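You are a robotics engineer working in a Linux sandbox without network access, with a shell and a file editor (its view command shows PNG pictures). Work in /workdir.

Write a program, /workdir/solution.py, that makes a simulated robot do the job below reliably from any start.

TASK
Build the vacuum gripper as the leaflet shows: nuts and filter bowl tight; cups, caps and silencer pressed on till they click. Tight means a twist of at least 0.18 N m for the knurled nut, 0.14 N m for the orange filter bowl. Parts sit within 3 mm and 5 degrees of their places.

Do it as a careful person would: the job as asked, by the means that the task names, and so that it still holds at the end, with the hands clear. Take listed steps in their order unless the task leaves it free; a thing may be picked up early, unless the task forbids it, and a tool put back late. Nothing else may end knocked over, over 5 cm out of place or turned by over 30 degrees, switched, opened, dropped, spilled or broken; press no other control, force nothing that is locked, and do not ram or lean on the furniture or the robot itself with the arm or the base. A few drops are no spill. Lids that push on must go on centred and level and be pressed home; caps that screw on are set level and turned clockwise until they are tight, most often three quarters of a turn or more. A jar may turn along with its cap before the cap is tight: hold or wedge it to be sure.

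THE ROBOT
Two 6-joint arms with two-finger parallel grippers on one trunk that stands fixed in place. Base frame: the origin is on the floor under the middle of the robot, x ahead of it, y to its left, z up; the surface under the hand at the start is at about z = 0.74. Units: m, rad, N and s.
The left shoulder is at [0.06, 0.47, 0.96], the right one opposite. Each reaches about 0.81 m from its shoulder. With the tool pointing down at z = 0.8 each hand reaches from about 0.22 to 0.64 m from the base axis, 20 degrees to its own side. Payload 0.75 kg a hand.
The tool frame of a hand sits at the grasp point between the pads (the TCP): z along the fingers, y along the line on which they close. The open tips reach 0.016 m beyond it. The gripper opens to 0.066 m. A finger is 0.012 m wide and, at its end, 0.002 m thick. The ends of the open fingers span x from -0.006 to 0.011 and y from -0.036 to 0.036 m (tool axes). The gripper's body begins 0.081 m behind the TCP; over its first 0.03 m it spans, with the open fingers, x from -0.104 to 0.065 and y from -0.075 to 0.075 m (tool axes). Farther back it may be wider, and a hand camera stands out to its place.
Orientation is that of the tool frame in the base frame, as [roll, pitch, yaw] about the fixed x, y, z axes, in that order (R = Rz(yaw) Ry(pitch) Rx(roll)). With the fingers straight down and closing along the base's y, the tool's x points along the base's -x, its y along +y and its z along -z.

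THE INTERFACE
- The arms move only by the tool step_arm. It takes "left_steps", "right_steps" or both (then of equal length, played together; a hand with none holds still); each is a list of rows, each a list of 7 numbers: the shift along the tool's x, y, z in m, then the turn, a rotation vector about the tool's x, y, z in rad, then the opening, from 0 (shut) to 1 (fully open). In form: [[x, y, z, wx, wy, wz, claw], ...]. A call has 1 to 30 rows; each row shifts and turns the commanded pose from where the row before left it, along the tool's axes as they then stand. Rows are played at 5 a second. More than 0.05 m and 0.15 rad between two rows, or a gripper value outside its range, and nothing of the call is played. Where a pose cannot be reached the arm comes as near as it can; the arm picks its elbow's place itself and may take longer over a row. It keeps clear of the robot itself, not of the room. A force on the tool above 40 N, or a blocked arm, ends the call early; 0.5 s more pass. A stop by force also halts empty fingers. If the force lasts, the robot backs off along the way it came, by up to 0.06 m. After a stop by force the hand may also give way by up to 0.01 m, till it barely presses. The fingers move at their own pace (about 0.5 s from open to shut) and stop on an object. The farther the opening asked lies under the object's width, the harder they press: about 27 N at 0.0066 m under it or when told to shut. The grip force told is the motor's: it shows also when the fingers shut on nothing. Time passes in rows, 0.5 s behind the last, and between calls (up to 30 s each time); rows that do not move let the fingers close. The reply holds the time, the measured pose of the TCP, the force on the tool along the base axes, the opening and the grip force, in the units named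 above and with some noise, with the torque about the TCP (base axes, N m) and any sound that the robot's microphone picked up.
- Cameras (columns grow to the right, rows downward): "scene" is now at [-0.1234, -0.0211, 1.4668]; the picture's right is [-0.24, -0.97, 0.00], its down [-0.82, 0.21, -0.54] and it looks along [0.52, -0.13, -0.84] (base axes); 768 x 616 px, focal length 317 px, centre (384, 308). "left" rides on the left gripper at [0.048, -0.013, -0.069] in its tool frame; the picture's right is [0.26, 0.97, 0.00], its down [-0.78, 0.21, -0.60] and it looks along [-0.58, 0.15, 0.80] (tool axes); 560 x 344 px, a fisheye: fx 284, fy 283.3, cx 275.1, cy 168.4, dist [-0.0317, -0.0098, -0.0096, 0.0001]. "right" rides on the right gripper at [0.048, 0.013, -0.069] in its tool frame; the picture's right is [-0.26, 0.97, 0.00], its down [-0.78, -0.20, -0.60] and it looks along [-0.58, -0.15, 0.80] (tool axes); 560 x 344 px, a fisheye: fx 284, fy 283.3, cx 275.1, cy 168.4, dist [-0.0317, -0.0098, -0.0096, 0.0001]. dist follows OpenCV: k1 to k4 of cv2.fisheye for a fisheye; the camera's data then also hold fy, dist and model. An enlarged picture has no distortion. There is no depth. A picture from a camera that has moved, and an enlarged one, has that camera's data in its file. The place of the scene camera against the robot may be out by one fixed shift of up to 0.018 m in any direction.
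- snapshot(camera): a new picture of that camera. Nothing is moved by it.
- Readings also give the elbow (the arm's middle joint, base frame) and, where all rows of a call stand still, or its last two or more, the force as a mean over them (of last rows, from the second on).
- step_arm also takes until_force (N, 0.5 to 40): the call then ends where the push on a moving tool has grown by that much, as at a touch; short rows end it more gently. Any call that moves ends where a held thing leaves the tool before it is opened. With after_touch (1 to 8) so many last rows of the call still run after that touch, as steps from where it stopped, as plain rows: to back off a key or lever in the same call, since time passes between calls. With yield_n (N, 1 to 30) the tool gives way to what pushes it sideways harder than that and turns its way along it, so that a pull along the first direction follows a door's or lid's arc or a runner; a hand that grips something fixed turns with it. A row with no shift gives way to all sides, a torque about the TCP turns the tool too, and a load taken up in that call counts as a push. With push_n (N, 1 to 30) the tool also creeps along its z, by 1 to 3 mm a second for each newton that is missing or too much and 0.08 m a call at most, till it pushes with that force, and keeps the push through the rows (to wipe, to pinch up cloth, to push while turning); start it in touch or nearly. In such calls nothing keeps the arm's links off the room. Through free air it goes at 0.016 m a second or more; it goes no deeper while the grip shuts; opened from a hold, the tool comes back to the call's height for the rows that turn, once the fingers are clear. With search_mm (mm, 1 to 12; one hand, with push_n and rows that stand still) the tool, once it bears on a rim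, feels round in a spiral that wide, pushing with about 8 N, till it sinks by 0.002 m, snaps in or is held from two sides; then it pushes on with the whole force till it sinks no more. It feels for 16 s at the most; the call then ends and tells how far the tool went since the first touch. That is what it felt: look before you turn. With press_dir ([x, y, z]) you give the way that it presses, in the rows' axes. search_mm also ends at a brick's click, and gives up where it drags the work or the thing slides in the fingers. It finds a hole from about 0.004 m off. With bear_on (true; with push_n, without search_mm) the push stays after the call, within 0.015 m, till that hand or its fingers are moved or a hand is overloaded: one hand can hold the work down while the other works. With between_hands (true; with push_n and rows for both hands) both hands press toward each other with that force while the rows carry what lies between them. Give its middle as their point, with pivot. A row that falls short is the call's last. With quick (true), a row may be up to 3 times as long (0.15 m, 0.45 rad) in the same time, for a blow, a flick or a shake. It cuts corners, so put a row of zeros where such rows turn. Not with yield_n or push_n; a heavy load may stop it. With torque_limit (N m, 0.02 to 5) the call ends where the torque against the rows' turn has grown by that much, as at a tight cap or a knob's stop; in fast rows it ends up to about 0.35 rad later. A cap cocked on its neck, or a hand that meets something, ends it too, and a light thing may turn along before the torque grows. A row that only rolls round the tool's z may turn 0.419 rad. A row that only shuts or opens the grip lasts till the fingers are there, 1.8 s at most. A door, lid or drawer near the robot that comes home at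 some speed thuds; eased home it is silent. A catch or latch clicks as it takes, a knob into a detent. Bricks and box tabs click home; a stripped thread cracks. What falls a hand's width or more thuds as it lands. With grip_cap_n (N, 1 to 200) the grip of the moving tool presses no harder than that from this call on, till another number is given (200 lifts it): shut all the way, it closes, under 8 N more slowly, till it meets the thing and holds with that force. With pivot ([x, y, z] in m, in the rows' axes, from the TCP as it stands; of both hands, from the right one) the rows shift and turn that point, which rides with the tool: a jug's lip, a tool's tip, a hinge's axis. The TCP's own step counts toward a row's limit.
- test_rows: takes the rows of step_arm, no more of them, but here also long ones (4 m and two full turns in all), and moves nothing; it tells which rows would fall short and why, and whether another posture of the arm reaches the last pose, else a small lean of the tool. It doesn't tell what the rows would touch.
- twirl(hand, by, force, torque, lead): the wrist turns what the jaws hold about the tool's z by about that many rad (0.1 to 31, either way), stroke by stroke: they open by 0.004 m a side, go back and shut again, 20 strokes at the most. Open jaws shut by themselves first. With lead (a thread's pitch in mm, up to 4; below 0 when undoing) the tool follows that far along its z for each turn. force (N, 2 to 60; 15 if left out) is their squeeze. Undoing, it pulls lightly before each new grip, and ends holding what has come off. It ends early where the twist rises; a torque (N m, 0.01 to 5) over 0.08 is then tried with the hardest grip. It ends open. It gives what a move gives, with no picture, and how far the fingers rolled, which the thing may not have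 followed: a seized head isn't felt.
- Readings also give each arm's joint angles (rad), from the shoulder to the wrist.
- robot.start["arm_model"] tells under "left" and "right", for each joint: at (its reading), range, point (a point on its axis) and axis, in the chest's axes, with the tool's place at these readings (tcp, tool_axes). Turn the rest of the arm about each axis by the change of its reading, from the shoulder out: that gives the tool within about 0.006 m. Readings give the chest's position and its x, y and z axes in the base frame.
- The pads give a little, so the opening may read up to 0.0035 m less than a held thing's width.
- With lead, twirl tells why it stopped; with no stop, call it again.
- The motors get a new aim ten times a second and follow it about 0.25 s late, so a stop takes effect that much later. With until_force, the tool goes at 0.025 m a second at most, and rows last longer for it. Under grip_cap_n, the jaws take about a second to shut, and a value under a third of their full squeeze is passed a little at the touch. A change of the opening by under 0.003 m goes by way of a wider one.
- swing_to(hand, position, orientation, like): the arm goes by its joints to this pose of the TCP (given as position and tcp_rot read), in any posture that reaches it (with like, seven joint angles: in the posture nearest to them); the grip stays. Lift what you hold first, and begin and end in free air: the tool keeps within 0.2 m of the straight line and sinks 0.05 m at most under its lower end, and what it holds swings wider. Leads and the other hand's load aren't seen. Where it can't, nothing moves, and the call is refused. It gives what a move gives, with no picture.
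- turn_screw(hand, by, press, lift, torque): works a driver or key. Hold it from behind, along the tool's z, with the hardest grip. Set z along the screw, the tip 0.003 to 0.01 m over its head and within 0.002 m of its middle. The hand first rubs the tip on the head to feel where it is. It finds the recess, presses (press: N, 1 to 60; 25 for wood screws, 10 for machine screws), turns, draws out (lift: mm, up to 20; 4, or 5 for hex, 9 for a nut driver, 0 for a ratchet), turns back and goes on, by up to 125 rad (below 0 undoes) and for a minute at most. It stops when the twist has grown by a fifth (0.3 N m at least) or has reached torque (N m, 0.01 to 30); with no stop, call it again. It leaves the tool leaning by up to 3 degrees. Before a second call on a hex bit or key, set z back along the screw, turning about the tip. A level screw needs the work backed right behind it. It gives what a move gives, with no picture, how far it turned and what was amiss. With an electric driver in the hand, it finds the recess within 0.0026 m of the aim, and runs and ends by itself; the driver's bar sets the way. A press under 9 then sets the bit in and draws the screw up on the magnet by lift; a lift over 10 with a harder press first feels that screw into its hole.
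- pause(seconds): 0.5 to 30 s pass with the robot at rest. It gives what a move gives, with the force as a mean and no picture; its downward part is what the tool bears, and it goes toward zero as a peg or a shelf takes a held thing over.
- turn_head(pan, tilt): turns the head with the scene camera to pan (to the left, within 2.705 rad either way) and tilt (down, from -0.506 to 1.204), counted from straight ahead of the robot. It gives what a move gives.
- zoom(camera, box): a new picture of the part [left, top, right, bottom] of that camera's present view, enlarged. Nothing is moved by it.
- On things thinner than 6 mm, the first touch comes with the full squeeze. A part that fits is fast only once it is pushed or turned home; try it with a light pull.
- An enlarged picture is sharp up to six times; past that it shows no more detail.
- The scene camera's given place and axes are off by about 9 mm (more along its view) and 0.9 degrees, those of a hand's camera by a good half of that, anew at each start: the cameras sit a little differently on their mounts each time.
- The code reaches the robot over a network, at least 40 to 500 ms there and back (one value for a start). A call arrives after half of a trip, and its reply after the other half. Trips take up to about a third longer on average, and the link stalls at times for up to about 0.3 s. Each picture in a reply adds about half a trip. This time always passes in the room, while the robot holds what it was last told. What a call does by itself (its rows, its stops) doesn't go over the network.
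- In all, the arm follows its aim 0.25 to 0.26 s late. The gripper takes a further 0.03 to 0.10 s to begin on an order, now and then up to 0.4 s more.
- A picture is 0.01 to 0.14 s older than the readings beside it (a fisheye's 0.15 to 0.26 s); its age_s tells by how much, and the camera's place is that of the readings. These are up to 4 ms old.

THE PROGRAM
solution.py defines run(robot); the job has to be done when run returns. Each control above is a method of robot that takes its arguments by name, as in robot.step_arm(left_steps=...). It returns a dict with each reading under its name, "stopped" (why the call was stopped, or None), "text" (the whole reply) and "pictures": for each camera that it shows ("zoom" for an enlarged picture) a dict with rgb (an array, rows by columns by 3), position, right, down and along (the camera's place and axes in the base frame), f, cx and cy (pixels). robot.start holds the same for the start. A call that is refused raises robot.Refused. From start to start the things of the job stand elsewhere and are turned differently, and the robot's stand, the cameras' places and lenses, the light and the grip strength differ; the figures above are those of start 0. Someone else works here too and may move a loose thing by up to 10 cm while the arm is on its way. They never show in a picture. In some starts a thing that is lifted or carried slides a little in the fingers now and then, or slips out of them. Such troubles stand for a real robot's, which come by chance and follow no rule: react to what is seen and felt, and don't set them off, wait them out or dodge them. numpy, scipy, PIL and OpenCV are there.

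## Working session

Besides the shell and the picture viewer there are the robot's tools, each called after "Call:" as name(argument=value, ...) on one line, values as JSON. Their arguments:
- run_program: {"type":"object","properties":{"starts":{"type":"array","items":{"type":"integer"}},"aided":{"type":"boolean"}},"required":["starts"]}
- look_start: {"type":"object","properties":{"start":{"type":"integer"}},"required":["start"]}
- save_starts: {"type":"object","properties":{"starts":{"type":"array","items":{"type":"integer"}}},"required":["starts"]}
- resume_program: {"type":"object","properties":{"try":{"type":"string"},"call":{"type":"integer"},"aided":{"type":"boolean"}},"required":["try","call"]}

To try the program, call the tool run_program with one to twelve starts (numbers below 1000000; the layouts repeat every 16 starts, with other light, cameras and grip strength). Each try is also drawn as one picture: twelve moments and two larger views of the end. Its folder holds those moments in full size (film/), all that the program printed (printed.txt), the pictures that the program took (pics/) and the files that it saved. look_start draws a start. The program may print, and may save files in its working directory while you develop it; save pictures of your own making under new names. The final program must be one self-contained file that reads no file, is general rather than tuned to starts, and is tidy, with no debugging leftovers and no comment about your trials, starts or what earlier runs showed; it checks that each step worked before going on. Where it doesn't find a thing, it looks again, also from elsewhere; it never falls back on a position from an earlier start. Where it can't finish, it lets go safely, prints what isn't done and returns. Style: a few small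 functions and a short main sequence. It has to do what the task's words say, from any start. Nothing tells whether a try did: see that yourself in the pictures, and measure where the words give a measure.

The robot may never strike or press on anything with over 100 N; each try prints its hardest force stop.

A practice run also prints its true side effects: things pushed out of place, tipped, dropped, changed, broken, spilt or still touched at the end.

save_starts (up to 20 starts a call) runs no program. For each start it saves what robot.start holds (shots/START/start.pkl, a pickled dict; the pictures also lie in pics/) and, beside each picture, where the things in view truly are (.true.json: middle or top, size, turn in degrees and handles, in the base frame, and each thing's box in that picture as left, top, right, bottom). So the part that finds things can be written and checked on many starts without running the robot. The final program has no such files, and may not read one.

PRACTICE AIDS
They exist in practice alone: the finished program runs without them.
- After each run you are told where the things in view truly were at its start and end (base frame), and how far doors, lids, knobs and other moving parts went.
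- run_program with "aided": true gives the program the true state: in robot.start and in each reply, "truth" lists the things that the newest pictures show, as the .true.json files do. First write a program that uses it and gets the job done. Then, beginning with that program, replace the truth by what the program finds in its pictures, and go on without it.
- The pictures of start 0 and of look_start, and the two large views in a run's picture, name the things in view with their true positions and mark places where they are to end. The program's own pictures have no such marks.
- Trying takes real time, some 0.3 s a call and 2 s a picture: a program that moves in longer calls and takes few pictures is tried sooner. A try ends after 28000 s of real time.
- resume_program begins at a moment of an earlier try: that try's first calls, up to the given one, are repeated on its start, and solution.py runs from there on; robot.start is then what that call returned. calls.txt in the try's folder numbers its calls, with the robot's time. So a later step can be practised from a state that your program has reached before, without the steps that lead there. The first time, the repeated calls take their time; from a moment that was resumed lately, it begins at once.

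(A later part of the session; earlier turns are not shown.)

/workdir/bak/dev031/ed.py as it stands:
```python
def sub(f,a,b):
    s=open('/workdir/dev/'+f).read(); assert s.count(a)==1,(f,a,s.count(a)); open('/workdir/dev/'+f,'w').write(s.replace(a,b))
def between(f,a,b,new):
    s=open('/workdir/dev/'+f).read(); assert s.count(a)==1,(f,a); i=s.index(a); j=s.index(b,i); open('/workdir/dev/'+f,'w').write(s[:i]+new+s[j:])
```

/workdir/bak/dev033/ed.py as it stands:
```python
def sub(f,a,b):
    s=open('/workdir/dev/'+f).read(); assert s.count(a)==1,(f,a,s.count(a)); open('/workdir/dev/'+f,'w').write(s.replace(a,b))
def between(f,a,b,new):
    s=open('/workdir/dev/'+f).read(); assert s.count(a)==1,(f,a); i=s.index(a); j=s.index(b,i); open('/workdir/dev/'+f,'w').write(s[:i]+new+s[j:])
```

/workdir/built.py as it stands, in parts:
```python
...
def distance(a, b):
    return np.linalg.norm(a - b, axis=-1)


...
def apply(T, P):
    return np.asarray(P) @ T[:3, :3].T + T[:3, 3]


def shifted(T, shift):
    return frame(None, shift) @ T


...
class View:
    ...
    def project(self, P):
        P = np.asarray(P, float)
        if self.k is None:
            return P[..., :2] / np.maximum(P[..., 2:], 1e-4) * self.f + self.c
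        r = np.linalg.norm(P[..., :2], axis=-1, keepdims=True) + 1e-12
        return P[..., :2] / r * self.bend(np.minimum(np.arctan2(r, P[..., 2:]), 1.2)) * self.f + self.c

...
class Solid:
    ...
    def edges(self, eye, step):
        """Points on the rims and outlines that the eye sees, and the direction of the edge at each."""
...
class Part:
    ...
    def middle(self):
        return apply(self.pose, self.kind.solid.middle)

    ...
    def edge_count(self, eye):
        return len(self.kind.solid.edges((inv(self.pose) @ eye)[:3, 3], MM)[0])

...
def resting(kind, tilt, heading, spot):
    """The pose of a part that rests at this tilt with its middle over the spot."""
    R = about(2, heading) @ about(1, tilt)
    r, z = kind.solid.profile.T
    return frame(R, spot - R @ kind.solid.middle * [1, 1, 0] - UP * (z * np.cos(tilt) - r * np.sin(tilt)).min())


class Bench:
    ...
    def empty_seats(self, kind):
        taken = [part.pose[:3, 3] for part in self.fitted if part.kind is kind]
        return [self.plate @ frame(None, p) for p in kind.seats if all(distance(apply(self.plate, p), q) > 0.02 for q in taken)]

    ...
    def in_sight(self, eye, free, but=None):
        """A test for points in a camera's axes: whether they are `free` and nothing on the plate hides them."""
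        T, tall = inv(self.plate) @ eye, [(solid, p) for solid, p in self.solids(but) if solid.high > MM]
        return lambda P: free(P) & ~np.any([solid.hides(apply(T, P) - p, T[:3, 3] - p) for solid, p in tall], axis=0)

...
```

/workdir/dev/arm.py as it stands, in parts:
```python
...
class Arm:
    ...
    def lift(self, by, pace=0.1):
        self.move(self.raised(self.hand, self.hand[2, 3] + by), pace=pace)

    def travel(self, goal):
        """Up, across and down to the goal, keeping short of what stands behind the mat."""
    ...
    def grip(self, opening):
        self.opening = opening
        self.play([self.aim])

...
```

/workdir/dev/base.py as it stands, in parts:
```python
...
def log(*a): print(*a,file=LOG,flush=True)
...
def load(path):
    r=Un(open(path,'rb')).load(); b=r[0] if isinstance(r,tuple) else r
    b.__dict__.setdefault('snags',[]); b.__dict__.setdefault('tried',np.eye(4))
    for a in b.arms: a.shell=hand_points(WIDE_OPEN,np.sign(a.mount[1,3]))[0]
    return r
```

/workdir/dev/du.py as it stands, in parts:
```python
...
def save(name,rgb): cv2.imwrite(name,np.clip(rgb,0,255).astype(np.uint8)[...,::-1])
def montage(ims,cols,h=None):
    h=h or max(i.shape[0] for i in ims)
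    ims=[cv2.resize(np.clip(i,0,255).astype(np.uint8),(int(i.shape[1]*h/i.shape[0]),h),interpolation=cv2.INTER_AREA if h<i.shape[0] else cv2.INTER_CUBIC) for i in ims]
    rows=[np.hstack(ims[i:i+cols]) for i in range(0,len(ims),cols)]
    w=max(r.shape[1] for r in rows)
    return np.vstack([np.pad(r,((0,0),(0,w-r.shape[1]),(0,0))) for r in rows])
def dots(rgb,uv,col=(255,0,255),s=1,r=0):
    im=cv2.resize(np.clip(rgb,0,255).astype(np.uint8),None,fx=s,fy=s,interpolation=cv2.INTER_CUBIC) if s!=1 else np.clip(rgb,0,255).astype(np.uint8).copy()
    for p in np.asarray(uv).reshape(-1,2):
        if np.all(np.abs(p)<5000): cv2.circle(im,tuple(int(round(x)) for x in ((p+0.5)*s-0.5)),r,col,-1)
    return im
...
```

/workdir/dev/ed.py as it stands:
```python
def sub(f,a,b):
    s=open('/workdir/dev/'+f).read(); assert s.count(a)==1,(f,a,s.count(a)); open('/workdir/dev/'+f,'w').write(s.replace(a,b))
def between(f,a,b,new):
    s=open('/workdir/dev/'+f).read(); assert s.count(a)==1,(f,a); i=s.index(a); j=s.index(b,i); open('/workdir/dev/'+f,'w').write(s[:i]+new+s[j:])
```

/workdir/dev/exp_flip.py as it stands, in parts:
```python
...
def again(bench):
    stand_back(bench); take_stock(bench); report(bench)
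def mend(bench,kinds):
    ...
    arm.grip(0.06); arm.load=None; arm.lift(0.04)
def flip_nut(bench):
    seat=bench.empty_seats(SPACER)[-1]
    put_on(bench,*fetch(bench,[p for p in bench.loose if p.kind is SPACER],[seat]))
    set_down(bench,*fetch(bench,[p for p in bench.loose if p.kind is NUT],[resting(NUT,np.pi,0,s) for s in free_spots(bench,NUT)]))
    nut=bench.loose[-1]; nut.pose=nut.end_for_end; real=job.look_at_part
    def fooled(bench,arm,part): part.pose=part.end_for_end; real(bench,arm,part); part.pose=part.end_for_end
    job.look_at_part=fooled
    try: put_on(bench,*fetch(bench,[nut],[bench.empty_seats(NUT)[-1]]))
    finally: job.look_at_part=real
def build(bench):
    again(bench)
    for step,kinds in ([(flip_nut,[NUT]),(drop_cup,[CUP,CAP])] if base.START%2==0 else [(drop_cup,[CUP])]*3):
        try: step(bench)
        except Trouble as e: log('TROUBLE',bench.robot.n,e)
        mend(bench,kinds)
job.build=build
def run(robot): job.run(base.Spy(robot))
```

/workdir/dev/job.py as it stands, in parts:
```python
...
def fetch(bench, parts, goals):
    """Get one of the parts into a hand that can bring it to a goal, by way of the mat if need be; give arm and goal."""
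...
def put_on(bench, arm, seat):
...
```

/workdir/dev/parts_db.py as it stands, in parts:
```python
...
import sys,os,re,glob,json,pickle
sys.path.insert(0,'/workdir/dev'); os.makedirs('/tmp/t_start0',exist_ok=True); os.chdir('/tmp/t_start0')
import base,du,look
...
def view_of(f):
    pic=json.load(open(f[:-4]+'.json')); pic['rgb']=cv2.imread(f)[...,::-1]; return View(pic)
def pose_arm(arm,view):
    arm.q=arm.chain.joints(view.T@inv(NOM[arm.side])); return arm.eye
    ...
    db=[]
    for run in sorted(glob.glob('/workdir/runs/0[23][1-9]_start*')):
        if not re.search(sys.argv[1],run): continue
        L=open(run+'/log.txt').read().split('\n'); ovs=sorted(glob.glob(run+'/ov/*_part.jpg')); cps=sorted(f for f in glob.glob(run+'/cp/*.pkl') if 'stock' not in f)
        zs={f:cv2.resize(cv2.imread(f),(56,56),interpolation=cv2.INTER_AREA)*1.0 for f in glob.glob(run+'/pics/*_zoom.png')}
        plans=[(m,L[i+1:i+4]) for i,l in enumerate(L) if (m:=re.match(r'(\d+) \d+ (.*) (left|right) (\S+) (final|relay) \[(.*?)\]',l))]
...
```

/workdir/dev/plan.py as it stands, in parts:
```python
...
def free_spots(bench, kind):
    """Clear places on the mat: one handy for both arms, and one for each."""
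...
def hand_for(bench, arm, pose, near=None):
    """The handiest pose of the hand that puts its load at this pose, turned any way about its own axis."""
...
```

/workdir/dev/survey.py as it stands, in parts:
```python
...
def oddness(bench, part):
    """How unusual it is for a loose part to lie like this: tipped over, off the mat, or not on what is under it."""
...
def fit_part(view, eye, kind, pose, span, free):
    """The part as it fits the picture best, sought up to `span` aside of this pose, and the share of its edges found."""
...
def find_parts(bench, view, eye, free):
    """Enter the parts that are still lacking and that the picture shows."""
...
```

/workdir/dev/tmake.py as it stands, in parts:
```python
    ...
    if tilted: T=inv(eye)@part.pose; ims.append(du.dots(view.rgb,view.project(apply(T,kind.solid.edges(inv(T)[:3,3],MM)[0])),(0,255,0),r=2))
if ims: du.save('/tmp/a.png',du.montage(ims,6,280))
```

```bash
cd /workdir; ls runs/035_start10/pics | grep zoom | awk -F_ '$1>246 && $1<253'; cat > /tmp/t1.py <<'EOF'
import sys; sys.path.insert(0,'/workdir/dev')
from parts_db import *
ims=[]
for cp,pat in (('035_start10/cp/0247_stock.pkl','035_start10/ov/0251_part.jpg'),('034_start10/cp/1326_cap.pkl','034_start10/ov/1330_part.jpg')):
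    r=base.load('/workdir/runs/'+cp)
    if isinstance(r,tuple): b,v=r; b.loose=[]; find_parts(b,v,b.eye,ahead)
    else: b=r
    cap=[p for p in b.loose if p.kind is CAP and p.pose[2,2]<0.5][0]
    ref=cv2.resize(cv2.imread('/workdir/runs/'+pat),(56,56),interpolation=cv2.INTER_AREA)*1.0
    f=min(glob.glob('/workdir/runs/'+cp.split('/')[0]+'/pics/*_zoom.png'),key=lambda f:abs(cv2.resize(cv2.imread(f),(56,56),interpolation=cv2.INTER_AREA)-ref).mean()); print(f)
    arm=b.arms[1]; view=view_of(f); eye=pose_arm(arm,view); arm.width=0.03; free=b.in_sight(eye,arm.sees)
    for pose in [cap.pose]+[resting(CAP,1.48,h,np.r_[cap.middle[:2],TABLE_TOP]) for h in (0,np.pi/2,np.pi)]:
        p,s=fit_part(view,eye,CAP,pose,0.012,free); print(p.pose[:3,2],s,p.edge_count(eye),oddness(b,p),(p.middle-cap.middle)*1000)
        T=inv(eye)@p.pose; im=du.dots(view.rgb,view.project(apply(T,CAP.solid.edges(inv(T)[:3,3],MM)[0])),(0,255,0),r=1); ims.append(im[160:420,150:410])
du.save('/tmp/a.png',du.montage(ims,4,420))
EOF
python3 /tmp/t1.py
```

```text
252_zoom.json
252_zoom.png
/workdir/runs/035_start10/pics/286_zoom.png
[ 1. -0. -0.] 0.5935388 124 0.11237195035852064 [-0.28 -0.69  0.05]
[ 0.99 -0.01  0.11] 0.657043 120 0.11243612628484348 [-0.05 -0.73  0.57]
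[0.   1.   0.02] 0.7248582 149 0.11218148435369046 [-0.99 -0.6  -1.64]
[-1.   -0.    0.04] 0.6865887 120 0.11223124613991302 [-0.8  -0.74  0.75]
/workdir/runs/034_start10/pics/1393_zoom.png
[1.   0.01 0.  ] 0.6885681 102 0.11237286949658536 [ 0.45 -0.59  0.03]
[0.99 0.   0.11] 0.68242496 118 0.11241897466624365 [ 0.62 -0.61  0.63]
[-0.  1. -0.] 0.679487 149 0.11216439648574246 [-0.32 -0.55 -1.99]
[-1.   -0.01  0.03] 0.6756415 118 0.11220771787517295 [-0.16 -0.61  0.46]
```

View /tmp/a.png

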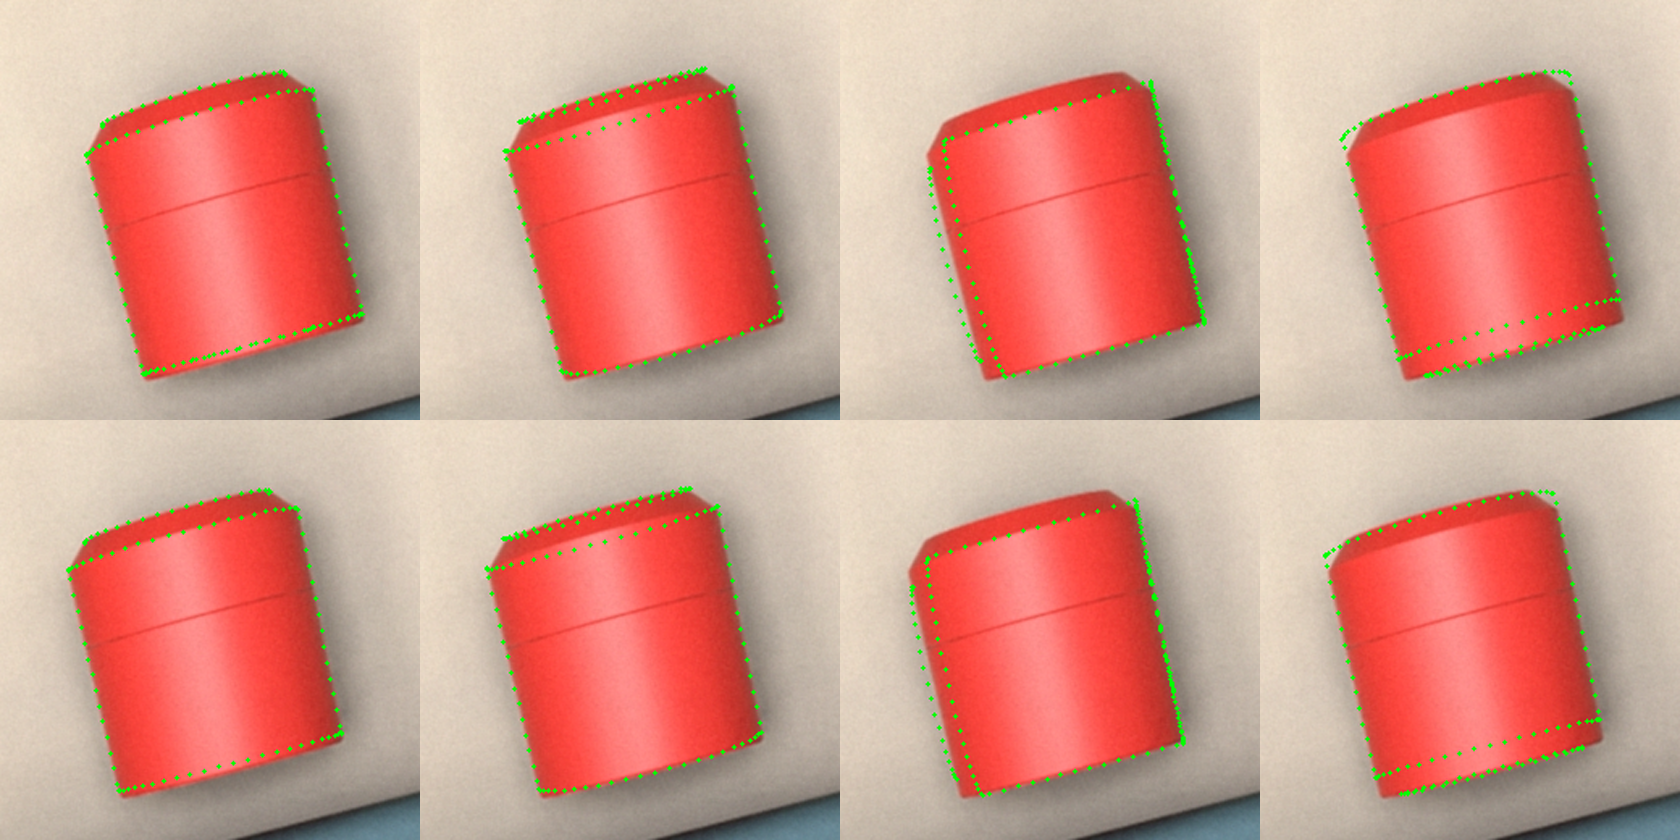

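```bash
cd /workdir; python3 - <<'EOF'
import sys; sys.path.insert(0,'/workdir/dev')
from ed import *
between('exp_flip.py','def flip_nut','job.build=build','''def flip_nut(bench):
    i=base.START%4; seat=bench.empty_seats(SPACER)[i]
    put_on(bench,*fetch(bench,[p for p in bench.loose if p.kind is SPACER],[seat]))
    goals=[shifted(resting(NUT,2.9,h,s),0.012*UP) for s in free_spots(bench,NUT) for h in TURNS[::6]]
    arm,pose=fetch(bench,[p for p in bench.loose if p.kind is NUT],goals); hand=hand_for(bench,arm,pose); arm.travel(hand); log('DROP nut')
    arm.grip(0.045); arm.load=None; arm.lift(0.04); again(bench)
    nut=min([p for p in bench.loose if p.kind is NUT],key=lambda p:distance(p.middle,pose[:3,3])); real=job.look_at_part
    if nut.pose[2,2]<0: nut.pose=nut.end_for_end
    def fooled(bench,arm,part):
        real(bench,arm,part)
        if part.pose[2,2]<-0.9: part.pose=part.end_for_end; log('FOOLED')
    job.look_at_part=fooled
    try: put_on(bench,*fetch(bench,[nut],[bench.empty_seats(NUT)[i]]))
    finally: job.look_at_part=real
def build(bench):
    again(bench)
    try: flip_nut(bench)
    except Trouble as e: log('TROUBLE',bench.robot.n,e)
    mend(bench,[NUT])
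''')
EOF
cd /tmp/t_start0 && python3 -c "
import sys; sys.path.insert(0,'/workdir/dev')
import exp_flip; print('ok')"
```

```text
ok
```

```bash
cd /workdir; cat solution.py; ls dev; ls runs | tail -8; cat dev/exp_flip.py
```

```text
import sys
sys.path.insert(0, '/workdir/dev')
from exp_flip import run
__pycache__
align.py
arm.py
arm0.py
ba.py
ba_finger.py
ba_finger2.py
ba_parts.py
ba_plate.py
base.py
bench.py
build.py
du.py
ed.py
exp_bowl.py
exp_chaos.py
exp_flip.py
exp_job1.py
exp_job2.py
exp_tight.py
feas.py
fit.py
geo.py
job.py
kin.py
lint.py
look.py
model.py
ov.py
parts_db.pkl
parts_db.py
parts_db34.pkl
plan.py
plates009.pkl
sight.py
sum.sh
survey.py
tback.py
tload.py
tmake.py
tmove.py
trueplates.pkl
trueplates.py
trueplates_old.pkl
ts.sh
tstock.py
tsurvey.py
ttwin.py
ttwin2.py
wrapper.py.txt
034_start10
034_start39
034_start44
034_start6
035_start10
035_start13
035_start4
035_start7
"""Practice only: upside-down cups, and a nut put on collar-up."""
import base, job, look
from job import *
from base import log
def report(bench):
    P=base.TP[base.START%16]
    for t in bench.robot.truth or []:
        if t['name'].split()[-1] in ('cup','nut','cap') and t['tilt']>5: log('   TRUE',t['name'],(apply(inv(P),t['centre'])*1000).round(),'tilt',t['tilt'])
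def again(bench):
    stand_back(bench); take_stock(bench); report(bench)
def mend(bench,kinds):
    for _ in range(4):
        try:
            again(bench)
            for part in [p for p in bench.fitted if not p.fast]: screw_on(bench,part)
            odd=[p for p in bench.loose if p.kind in kinds and p.pose[2,2]<0.9]
            if not odd: return log('MENDED')
            for p in odd: put_aside(bench,p)
        except Trouble as e: log('TROUBLE',bench.robot.n,e); bench.snags.append(bench.tried)
    log('NOT MENDED')
def drop_cup(bench):
    cups=[p for p in bench.loose if p.kind is CUP and p.pose[2,2]>0.9]
    goals=[shifted(resting(CUP,2.0,h,s),0.012*UP) for s in free_spots(bench,CUP) for h in TURNS[::6]]
    arm,pose=fetch(bench,cups,goals); hand=hand_for(bench,arm,pose); arm.travel(hand); log('DROP cup')
    arm.grip(0.06); arm.load=None; arm.lift(0.04)
def flip_nut(bench):
    i=base.START%4; seat=bench.empty_seats(SPACER)[i]
    put_on(bench,*fetch(bench,[p for p in bench.loose if p.kind is SPACER],[seat]))
    goals=[shifted(resting(NUT,2.9,h,s),0.012*UP) for s in free_spots(bench,NUT) for h in TURNS[::6]]
    arm,pose=fetch(bench,[p for p in bench.loose if p.kind is NUT],goals); hand=hand_for(bench,arm,pose); arm.travel(hand); log('DROP nut')
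    arm.grip(0.045); arm.load=None; arm.lift(0.04); again(bench)
    nut=min([p for p in bench.loose if p.kind is NUT],key=lambda p:distance(p.middle,pose[:3,3])); real=job.look_at_part
    if nut.pose[2,2]<0: nut.pose=nut.end_for_end
    def fooled(bench,arm,part):
        real(bench,arm,part)
        if part.pose[2,2]<-0.9: part.pose=part.end_for_end; log('FOOLED')
    job.look_at_part=fooled
    try: put_on(bench,*fetch(bench,[nut],[bench.empty_seats(NUT)[i]]))
    finally: job.look_at_part=real
def build(bench):
    again(bench)
    try: flip_nut(bench)
    except Trouble as e: log('TROUBLE',bench.robot.n,e)
    mend(bench,[NUT])
job.build=build
def run(robot): job.run(base.Spy(robot))
```

Call:
run_program(starts=[4,5,10,7], aided=true)

```text
start 4: the program ran to its end; ended at 492 s after 257 calls; force stops 0; side effects: none; picture: runs/036_start4/film.png
truly, at the start (base frame, m): blue spacer middle [0.598, 0.165, 0.756], turned -101.0 degrees; blue spacer middle [0.398, 0.206, 0.756], turned 87.0 degrees; blue spacer middle [0.374, -0.135, 0.756], turned -90.0 degrees; blue spacer middle [0.353, -0.305, 0.756], turned 58.0 degrees; filter cartridge middle [0.584, 0.129, 0.761], turned 115.0 degrees; knurled nut middle [0.333, -0.208, 0.754], turned -128.0 degrees; suction cup middle [0.528, -0.338, 0.761], turned 111.0 degrees; knurled nut middle [0.343, 0.035, 0.754], turned 178.0 degrees; suction cup middle [0.598, -0.427, 0.761], turned -111.0 degrees; knurled nut middle [0.342, 0.182, 0.754], turned -141.0 degrees; suction cup middle [0.414, -0.5, 0.761], turned -10.0 degrees; knurled nut middle [0.515, 0.174, 0.754], turned 140.0 degrees; suction cup middle [0.402, -0.409, 0.761], turned -101.0 degrees; red blanking cap middle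 [0.456, -0.443, 0.756], turned 161.0 degrees; red blanking cap middle [0.572, -0.169, 0.756], turned -151.0 degrees; orange filter bowl middle [0.325, -0.101, 0.764], turned -15.0 degrees
truly, at the end (base frame, m): blue spacer middle [0.598, 0.165, 0.756], turned -101.0 degrees; blue spacer middle [0.398, 0.206, 0.756], turned 87.0 degrees; blue spacer middle [0.374, -0.135, 0.756], turned -90.0 degrees; blue spacer middle [0.523, -0.095, 0.774], turned -62.0 degrees; filter cartridge middle [0.584, 0.129, 0.761], turned 115.0 degrees; knurled nut middle [0.333, -0.208, 0.754], turned -128.0 degrees; suction cup middle [0.528, -0.338, 0.761], turned 111.0 degrees; knurled nut middle [0.343, 0.035, 0.754], turned 178.0 degrees; suction cup middle [0.598, -0.427, 0.761], turned -111.0 degrees; knurled nut middle [0.32, 0.12, 0.754], turned 171.0 degrees; suction cup middle [0.414, -0.5, 0.761], turned -10.0 degrees; knurled nut middle [0.515, 0.174, 0.754], turned 140.0 degrees; suction cup middle [0.402, -0.409, 0.761], turned -101.0 degrees; red blanking cap middle [0.456, -0.443, 0.756], turned 161.0 degrees; red blanking cap middle [0.572, -0.169, 0.756], turned -152.0 degrees; orange filter bowl middle [0.325, -0.101, 0.764], turned -15.0 degrees
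Not done: filter cartridge not fitted, filter bowl not fitted, spacer not fitted, spacer not fitted, spacer not fitted, nut not fitted, nut not fitted, nut not fitted, nut not fitted, cap not fitted, cap not fitted, silencer not fitted, cup not fitted, cup not fitted, cup not fitted, cup not fitted.

start 5: the program ran to its end; ended at 539 s after 282 calls; force stops 0; side effects: none; picture: runs/036_start5/film.png
truly, at the start (base frame, m): blue spacer middle [0.501, 0.278, 0.756], turned -105.0 degrees; blue spacer middle [0.454, 0.011, 0.756], turned -175.0 degrees; blue spacer middle [0.387, 0.263, 0.756], turned -84.0 degrees; blue spacer middle [0.611, 0.164, 0.748], turned -49.0 degrees; filter cartridge middle [0.446, 0.264, 0.761], turned -82.0 degrees; knurled nut middle [0.579, 0.11, 0.754], turned 75.0 degrees; suction cup middle [0.523, -0.307, 0.761], turned -112.0 degrees; knurled nut middle [0.479, 0.131, 0.754], turned 158.0 degrees; suction cup middle [0.43, -0.466, 0.761], turned -127.0 degrees; knurled nut middle [0.293, 0.101, 0.754], turned -175.0 degrees; suction cup middle [0.346, -0.046, 0.761], turned 153.0 degrees; knurled nut middle [0.594, -0.064, 0.754], turned 142.0 degrees; suction cup middle [0.69, -0.409, 0.753], turned 71.0 degrees; red blanking cap middle [0.419, -0.382, 0.756], turned -159.0 degrees; red blanking cap middle [0.353, -0.137, 0.756], turned -81.0 degrees; orange filter bowl middle [0.4, 0.158, 0.764], turned -38.0 degrees
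truly, at the end (base frame, m): blue spacer middle [0.501, 0.278, 0.756], turned -105.0 degrees; blue spacer middle [0.523, -0.195, 0.774], turned 95.0 degrees; blue spacer middle [0.387, 0.263, 0.756], turned -84.0 degrees; blue spacer middle [0.611, 0.164, 0.748], turned -49.0 degrees; filter cartridge middle [0.446, 0.264, 0.761], turned -82.0 degrees; knurled nut middle [0.579, 0.11, 0.754], turned 75.0 degrees; suction cup middle [0.523, -0.307, 0.761], turned -112.0 degrees; knurled nut middle [0.349, 0.04, 0.754], turned -67.0 degrees; suction cup middle [0.43, -0.466, 0.761], turned -127.0 degrees; knurled nut middle [0.293, 0.101, 0.754], turned -175.0 degrees; suction cup middle [0.346, -0.046, 0.761], turned 153.0 degrees; knurled nut middle [0.594, -0.064, 0.754], turned 142.0 degrees; suction cup middle [0.69, -0.409, 0.753], turned 71.0 degrees; red blanking cap middle [0.419, -0.382, 0.756], turned -159.0 degrees; red blanking cap middle [0.353, -0.137, 0.756], turned -81.0 degrees; orange filter bowl middle [0.4, 0.158, 0.764], turned -38.0 degrees
Not done: filter cartridge not fitted, filter bowl not fitted, spacer not fitted, spacer not fitted, spacer not fitted, nut not fitted, nut not fitted, nut not fitted, nut not fitted, cap not fitted, cap not fitted, silencer not fitted, cup not fitted, cup not fitted, cup not fitted, cup not fitted.

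start 10: the program ran to its end; ended at 409 s after 252 calls; force stops 0; side effects: none; picture: runs/036_start10/film.png
truly, at the start (base frame, m): blue spacer middle [0.385, -0.026, 0.756], turned 87.0 degrees; blue spacer middle [0.641, 0.224, 0.748], turned -62.0 degrees; blue spacer middle [0.395, 0.027, 0.756], turned 146.0 degrees; blue spacer middle [0.443, 0.209, 0.756], turned -168.0 degrees; filter cartridge middle [0.499, 0.167, 0.761], turned 104.0 degrees; knurled nut middle [0.336, -0.078, 0.754], turned 86.0 degrees; suction cup middle [0.577, -0.246, 0.761], turned -132.0 degrees; knurled nut middle [0.322, 0.232, 0.754], turned 13.0 degrees; suction cup middle [0.616, -0.336, 0.753], turned -10.0 degrees; knurled nut middle [0.584, 0.201, 0.754], turned -91.0 degrees; suction cup middle [0.34, -0.318, 0.761], turned -21.0 degrees; knurled nut middle [0.403, 0.257, 0.754], turned -155.0 degrees; suction cup middle [0.432, -0.277, 0.761], turned 10.0 degrees; red blanking cap middle [0.33, -0.012, 0.756], turned 118.0 degrees; red blanking cap middle [0.614, -0.172, 0.748], turned 90.0 degrees; orange filter bowl middle [0.474, 0.358, 0.757], turned -3.0 degrees
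truly, at the end (base frame, m): blue spacer middle [0.385, -0.026, 0.756], turned 87.0 degrees; blue spacer middle [0.641, 0.224, 0.748], turned -62.0 degrees; blue spacer middle [0.395, 0.027, 0.756], turned 146.0 degrees; blue spacer middle [0.447, 0.005, 0.774], turned 138.0 degrees; filter cartridge middle [0.499, 0.167, 0.761], turned 104.0 degrees; knurled nut middle [0.336, -0.078, 0.754], turned 86.0 degrees; suction cup middle [0.577, -0.246, 0.761], turned -131.0 degrees; knurled nut middle [0.322, 0.232, 0.754], turned 13.0 degrees; suction cup middle [0.616, -0.336, 0.753], turned -10.0 degrees; knurled nut middle [0.584, 0.201, 0.754], turned -91.0 degrees; suction cup middle [0.34, -0.318, 0.761], turned -21.0 degrees; knurled nut middle [0.317, 0.07, 0.754], turned -40.0 degrees; suction cup middle [0.432, -0.277, 0.761], turned 10.0 degrees; red blanking cap middle [0.33, -0.012, 0.756], turned 118.0 degrees; red blanking cap middle [0.614, -0.172, 0.748], turned 90.0 degrees; orange filter bowl middle [0.474, 0.358, 0.757], turned -3.0 degrees
Not done: filter cartridge not fitted, filter bowl not fitted, spacer not fitted, spacer not fitted, spacer not fitted, nut not fitted, nut not fitted, nut not fitted, nut not fitted, cap not fitted, cap not fitted, silencer not fitted, cup not fitted, cup not fitted, cup not fitted, cup not fitted.

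start 7: the program ran to its end; ended at 332 s after 176 calls; force stops 0; side effects: none; picture: runs/036_start7/film.png
truly, at the start (base frame, m): blue spacer middle [0.434, 0.114, 0.756], turned -177.0 degrees; blue spacer middle [0.543, -0.172, 0.756], turned -176.0 degrees; blue spacer middle [0.283, -0.089, 0.756], turned 176.0 degrees; blue spacer middle [0.418, 0.258, 0.756], turned -38.0 degrees; filter cartridge middle [0.277, 0.062, 0.761], turned -60.0 degrees; knurled nut middle [0.286, 0.3, 0.754], turned 154.0 degrees; suction cup middle [0.278, 0.013, 0.761], turned -154.0 degrees; knurled nut middle [0.557, 0.132, 0.75], turned -3.0 degrees; suction cup middle [0.429, -0.169, 0.761], turned 38.0 degrees; knurled nut middle [0.344, 0.097, 0.754], turned -2.0 degrees; suction cup middle [0.338, -0.14, 0.761], turned 12.0 degrees; knurled nut middle [0.549, 0.022, 0.754], turned -114.0 degrees; suction cup middle [0.375, -0.325, 0.761], turned -118.0 degrees; red blanking cap middle [0.487, -0.316, 0.756], turned -3.0 degrees; red blanking cap middle [0.559, -0.029, 0.748], turned -158.0 degrees; orange filter bowl middle [0.528, 0.29, 0.764], turned -101.0 degrees
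truly, at the end (base frame, m): blue spacer middle [0.434, 0.114, 0.756], turned -177.0 degrees; blue spacer middle [0.543, -0.172, 0.756], turned -176.0 degrees; blue spacer middle [0.397, -0.094, 0.774], turned 100.0 degrees; blue spacer middle [0.418, 0.258, 0.756], turned -38.0 degrees; filter cartridge middle [0.277, 0.062, 0.761], turned -60.0 degrees; knurled nut middle [0.286, 0.3, 0.754], turned 154.0 degrees; suction cup middle [0.278, 0.013, 0.761], turned -154.0 degrees; knurled nut middle [0.268, -0.076, 0.754], turned -143.0 degrees; suction cup middle [0.429, -0.169, 0.761], turned 38.0 degrees; knurled nut middle [0.344, 0.097, 0.754], turned -2.0 degrees; suction cup middle [0.338, -0.14, 0.761], turned 12.0 degrees; knurled nut middle [0.549, 0.022, 0.754], turned -114.0 degrees; suction cup middle [0.375, -0.325, 0.761], turned -118.0 degrees; red blanking cap middle [0.487, -0.316, 0.756], turned -3.0 degrees; red blanking cap middle [0.559, -0.029, 0.748], turned -158.0 degrees; orange filter bowl middle [0.528, 0.29, 0.764], turned -101.0 degrees
Not done: filter cartridge not fitted, filter bowl not fitted, spacer not fitted, spacer not fitted, spacer not fitted, nut not fitted, nut not fitted, nut not fitted, nut not fitted, cap not fitted, cap not fitted, silencer not fitted, cup not fitted, cup not fitted, cup not fitted, cup not fitted.
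```

```bash
cd /workdir; grep "DROP\|FOOLED\|TROUBLE\|TRUE\|MENDED\|relay\|final\|screw\|seat view" runs/036_start*/log.txt | cut -c1-220
```

```text
runs/036_start10/log.txt:   TRUE red blanking cap [102. 129. -18.] tilt 90
runs/036_start10/log.txt:60 100 spacer left -0.2 final [-279.14  -41.94] [-75. -38.] 1.6
runs/036_start10/log.txt:  seat view 0.95 [ 0.59 -0.09 -0.26] | true foot [-74.96 -37.88   0.  ] err [ 0.06  0.45 -0.26] tilt 0 yaw 137.0
runs/036_start10/log.txt:98 155 nut left 0.9 relay [-327.04  -82.21] [-157.02 -162.71] 7.6
runs/036_start10/log.txt:123 202 nut left 2.2 final [-159.47 -157.  ] [-141.01 -166.48] 2.6
runs/036_start10/log.txt:DROP nut
runs/036_start10/log.txt:   TRUE knurled nut [-142. -171.  -12.] tilt 180
runs/036_start10/log.txt:   TRUE red blanking cap [102. 129. -18.] tilt 90
runs/036_start10/log.txt:152 246 nut left -0.2 final [-142.03 -172.48] [-75. -38.] 1.7
runs/036_start10/log.txt:FOOLED
runs/036_start10/log.txt:  seat view 0.96 [-0.45  0.25 12.28] | true foot [-74.96 -37.88  16.  ] err [-0.3  -0.56  0.28] tilt 180 yaw -178.0
runs/036_start10/log.txt:TROUBLE 184 the nut is not down on its seat
runs/036_start10/log.txt:   TRUE knurled nut [-75. -38.  22.] tilt 180
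runs/036_start10/log.txt:   TRUE red blanking cap [102. 129. -18.] tilt 90
runs/036_start10/log.txt:195 315 screw nut left 18 lean 0.3
runs/036_start10/log.txt:  seat view 0.79 [-0.53  0.17 12.16] | true foot [-74.96 -37.88  16.  ] err [-0.2  -0.64  0.16] tilt 180 yaw -178.0
runs/036_start10/log.txt:201 330 nut left -2.2 relay [-75.16 -38.51] [-154.81 -160.52] 8.5
runs/036_start10/log.txt:225 368 nut left -0.7 final [-159.69 -157.27] [-140.  -167.5] 4.1
runs/036_start10/log.txt:MENDED
runs/036_start4/log.txt:62 104 spacer right -0.2 final [ 135.15 -131.86] [-75.  38.] 1.7
runs/036_start4/log.txt:  seat view 0.95 [ 0.2  -0.17  1.64] | true foot [-74.9   38.04   0.  ] err [0.1  0.16 1.64] tilt 0 yaw -62.0
runs/036_start4/log.txt:98 172 nut left 0.9 relay [-351.96 -143.33] [-286.99  -92.69] 7.3
runs/036_start4/log.txt:127 236 nut right -2.3 final [-289.04  -86.58] [ 118.99 -138.52] 1.3
runs/036_start4/log.txt:DROP nut
runs/036_start4/log.txt:   TRUE knurled nut [ 121. -133.  -12.] tilt 180
runs/036_start4/log.txt:155 287 nut right -0.2 final [ 119.75 -134.67] [-75.  38.] 1.7
runs/036_start4/log.txt:FOOLED
runs/036_start4/log.txt:  seat view 0.96 [-0.05 -0.32 11.67] | true foot [-74.9   38.04  16.  ] err [ 0.23 -0.11 -0.33] tilt 180 yaw -14.0
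runs/036_start4/log.txt:TROUBLE 185 the nut is not down on its seat
runs/036_start4/log.txt:   TRUE knurled nut [-75.  38.  22.] tilt 180
runs/036_start4/log.txt:196 362 screw nut right 18 lean 0.3
runs/036_start4/log.txt:  seat view 0.87 [ 0.05  0.05 12.26] | true foot [-74.9   38.04  16.  ] err [-0.17  0.01  0.26] tilt 180 yaw -14.0
runs/036_start4/log.txt:201 385 nut right 2.3 relay [-75.07  38.05] [-296.99 -122.69] 8.1
runs/036_start4/log.txt:225 431 nut left -0.7 final [-301.18 -116.76] [-290.  -167.5] 3.8
runs/036_start4/log.txt:MENDED
runs/036_start5/log.txt:60 122 spacer right -0.3 final [-131.1   -30.79] [75. 38.] 1.9
runs/036_start5/log.txt:  seat view 1.0 [0.49 0.08 2.17] | true foot [75.13 39.22  0.  ] err [-0.22 -0.72  2.17] tilt 0 yaw 95.0
runs/036_start5/log.txt:103 202 nut left 0.9 relay [-251.05   -6.16] [-157.04 -142.72] 7.5
runs/036_start5/log.txt:129 258 nut right 2.1 final [-159.15 -136.26] [331.01  31.48] 1.5
runs/036_start5/log.txt:DROP nut
runs/036_start5/log.txt:   TRUE knurled nut [331.  33. -12.] tilt 180
runs/036_start5/log.txt:158 309 nut right 0.0 final [328.5   30.39] [75. 38.] 1.4
runs/036_start5/log.txt:FOOLED
runs/036_start5/log.txt:  seat view 0.84 [-0.11 -0.59 11.73] | true foot [75.13 38.22 16.  ] err [ 0.45 -0.33 -0.27] tilt 180 yaw -92.0
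runs/036_start5/log.txt:TROUBLE 189 the nut is not down on its seat
runs/036_start5/log.txt:   TRUE knurled nut [75. 38. 22.] tilt 180
runs/036_start5/log.txt:199 372 screw nut right 24 lean 0.0
runs/036_start5/log.txt:  seat view 0.85 [-0.23 -0.28 12.25] | true foot [75.13 38.22 16.  ] err [ 0.17 -0.44  0.25] tilt 180 yaw -92.0
runs/036_start5/log.txt:204 388 nut right 2.3 relay [75.3  37.78] [-187.04 -122.72] 9.0
runs/036_start5/log.txt:227 433 nut left 0.8 relay [-191.75 -116.7 ] [-300.  -167.5] 9.5
runs/036_start5/log.txt:254 485 nut left 0.0 final [-300.18 -166.96] [-160.  -137.5] 1.9
runs/036_start5/log.txt:MENDED
runs/036_start7/log.txt:   TRUE knurled nut [-152.  122.  -16.] tilt 37
runs/036_start7/log.txt:63 113 spacer right 0.0 final [  69.01 -151.96] [ 75. -38.] 1.2
runs/036_start7/log.txt:  seat view 0.67 [0.23 0.53 1.24] | true foot [ 74.01 -37.82   0.  ] err [0.46 0.05 1.24] tilt 0 yaw 100.0
runs/036_start7/log.txt:99 169 nut left 0.9 relay [-152.15  120.25] [-196.96  -82.67] 6.4
runs/036_start7/log.txt:104 188 nut left 1.1 relay [-151.96  117.17] [-194.78  -80.46] 5.2
runs/036_start7/log.txt:126 229 nut left 2.4 final [-199.81  -76.2 ] [  61.02 -168.51] 1.9
runs/036_start7/log.txt:DROP nut
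runs/036_start7/log.txt:   TRUE knurled nut [  56. -167.  -12.] tilt 180
runs/036_start7/log.txt:TROUBLE 157 neither hand can bring the nut to its place
runs/036_start7/log.txt:   TRUE knurled nut [  56. -167.  -12.] tilt 180
runs/036_start7/log.txt:MENDED
```

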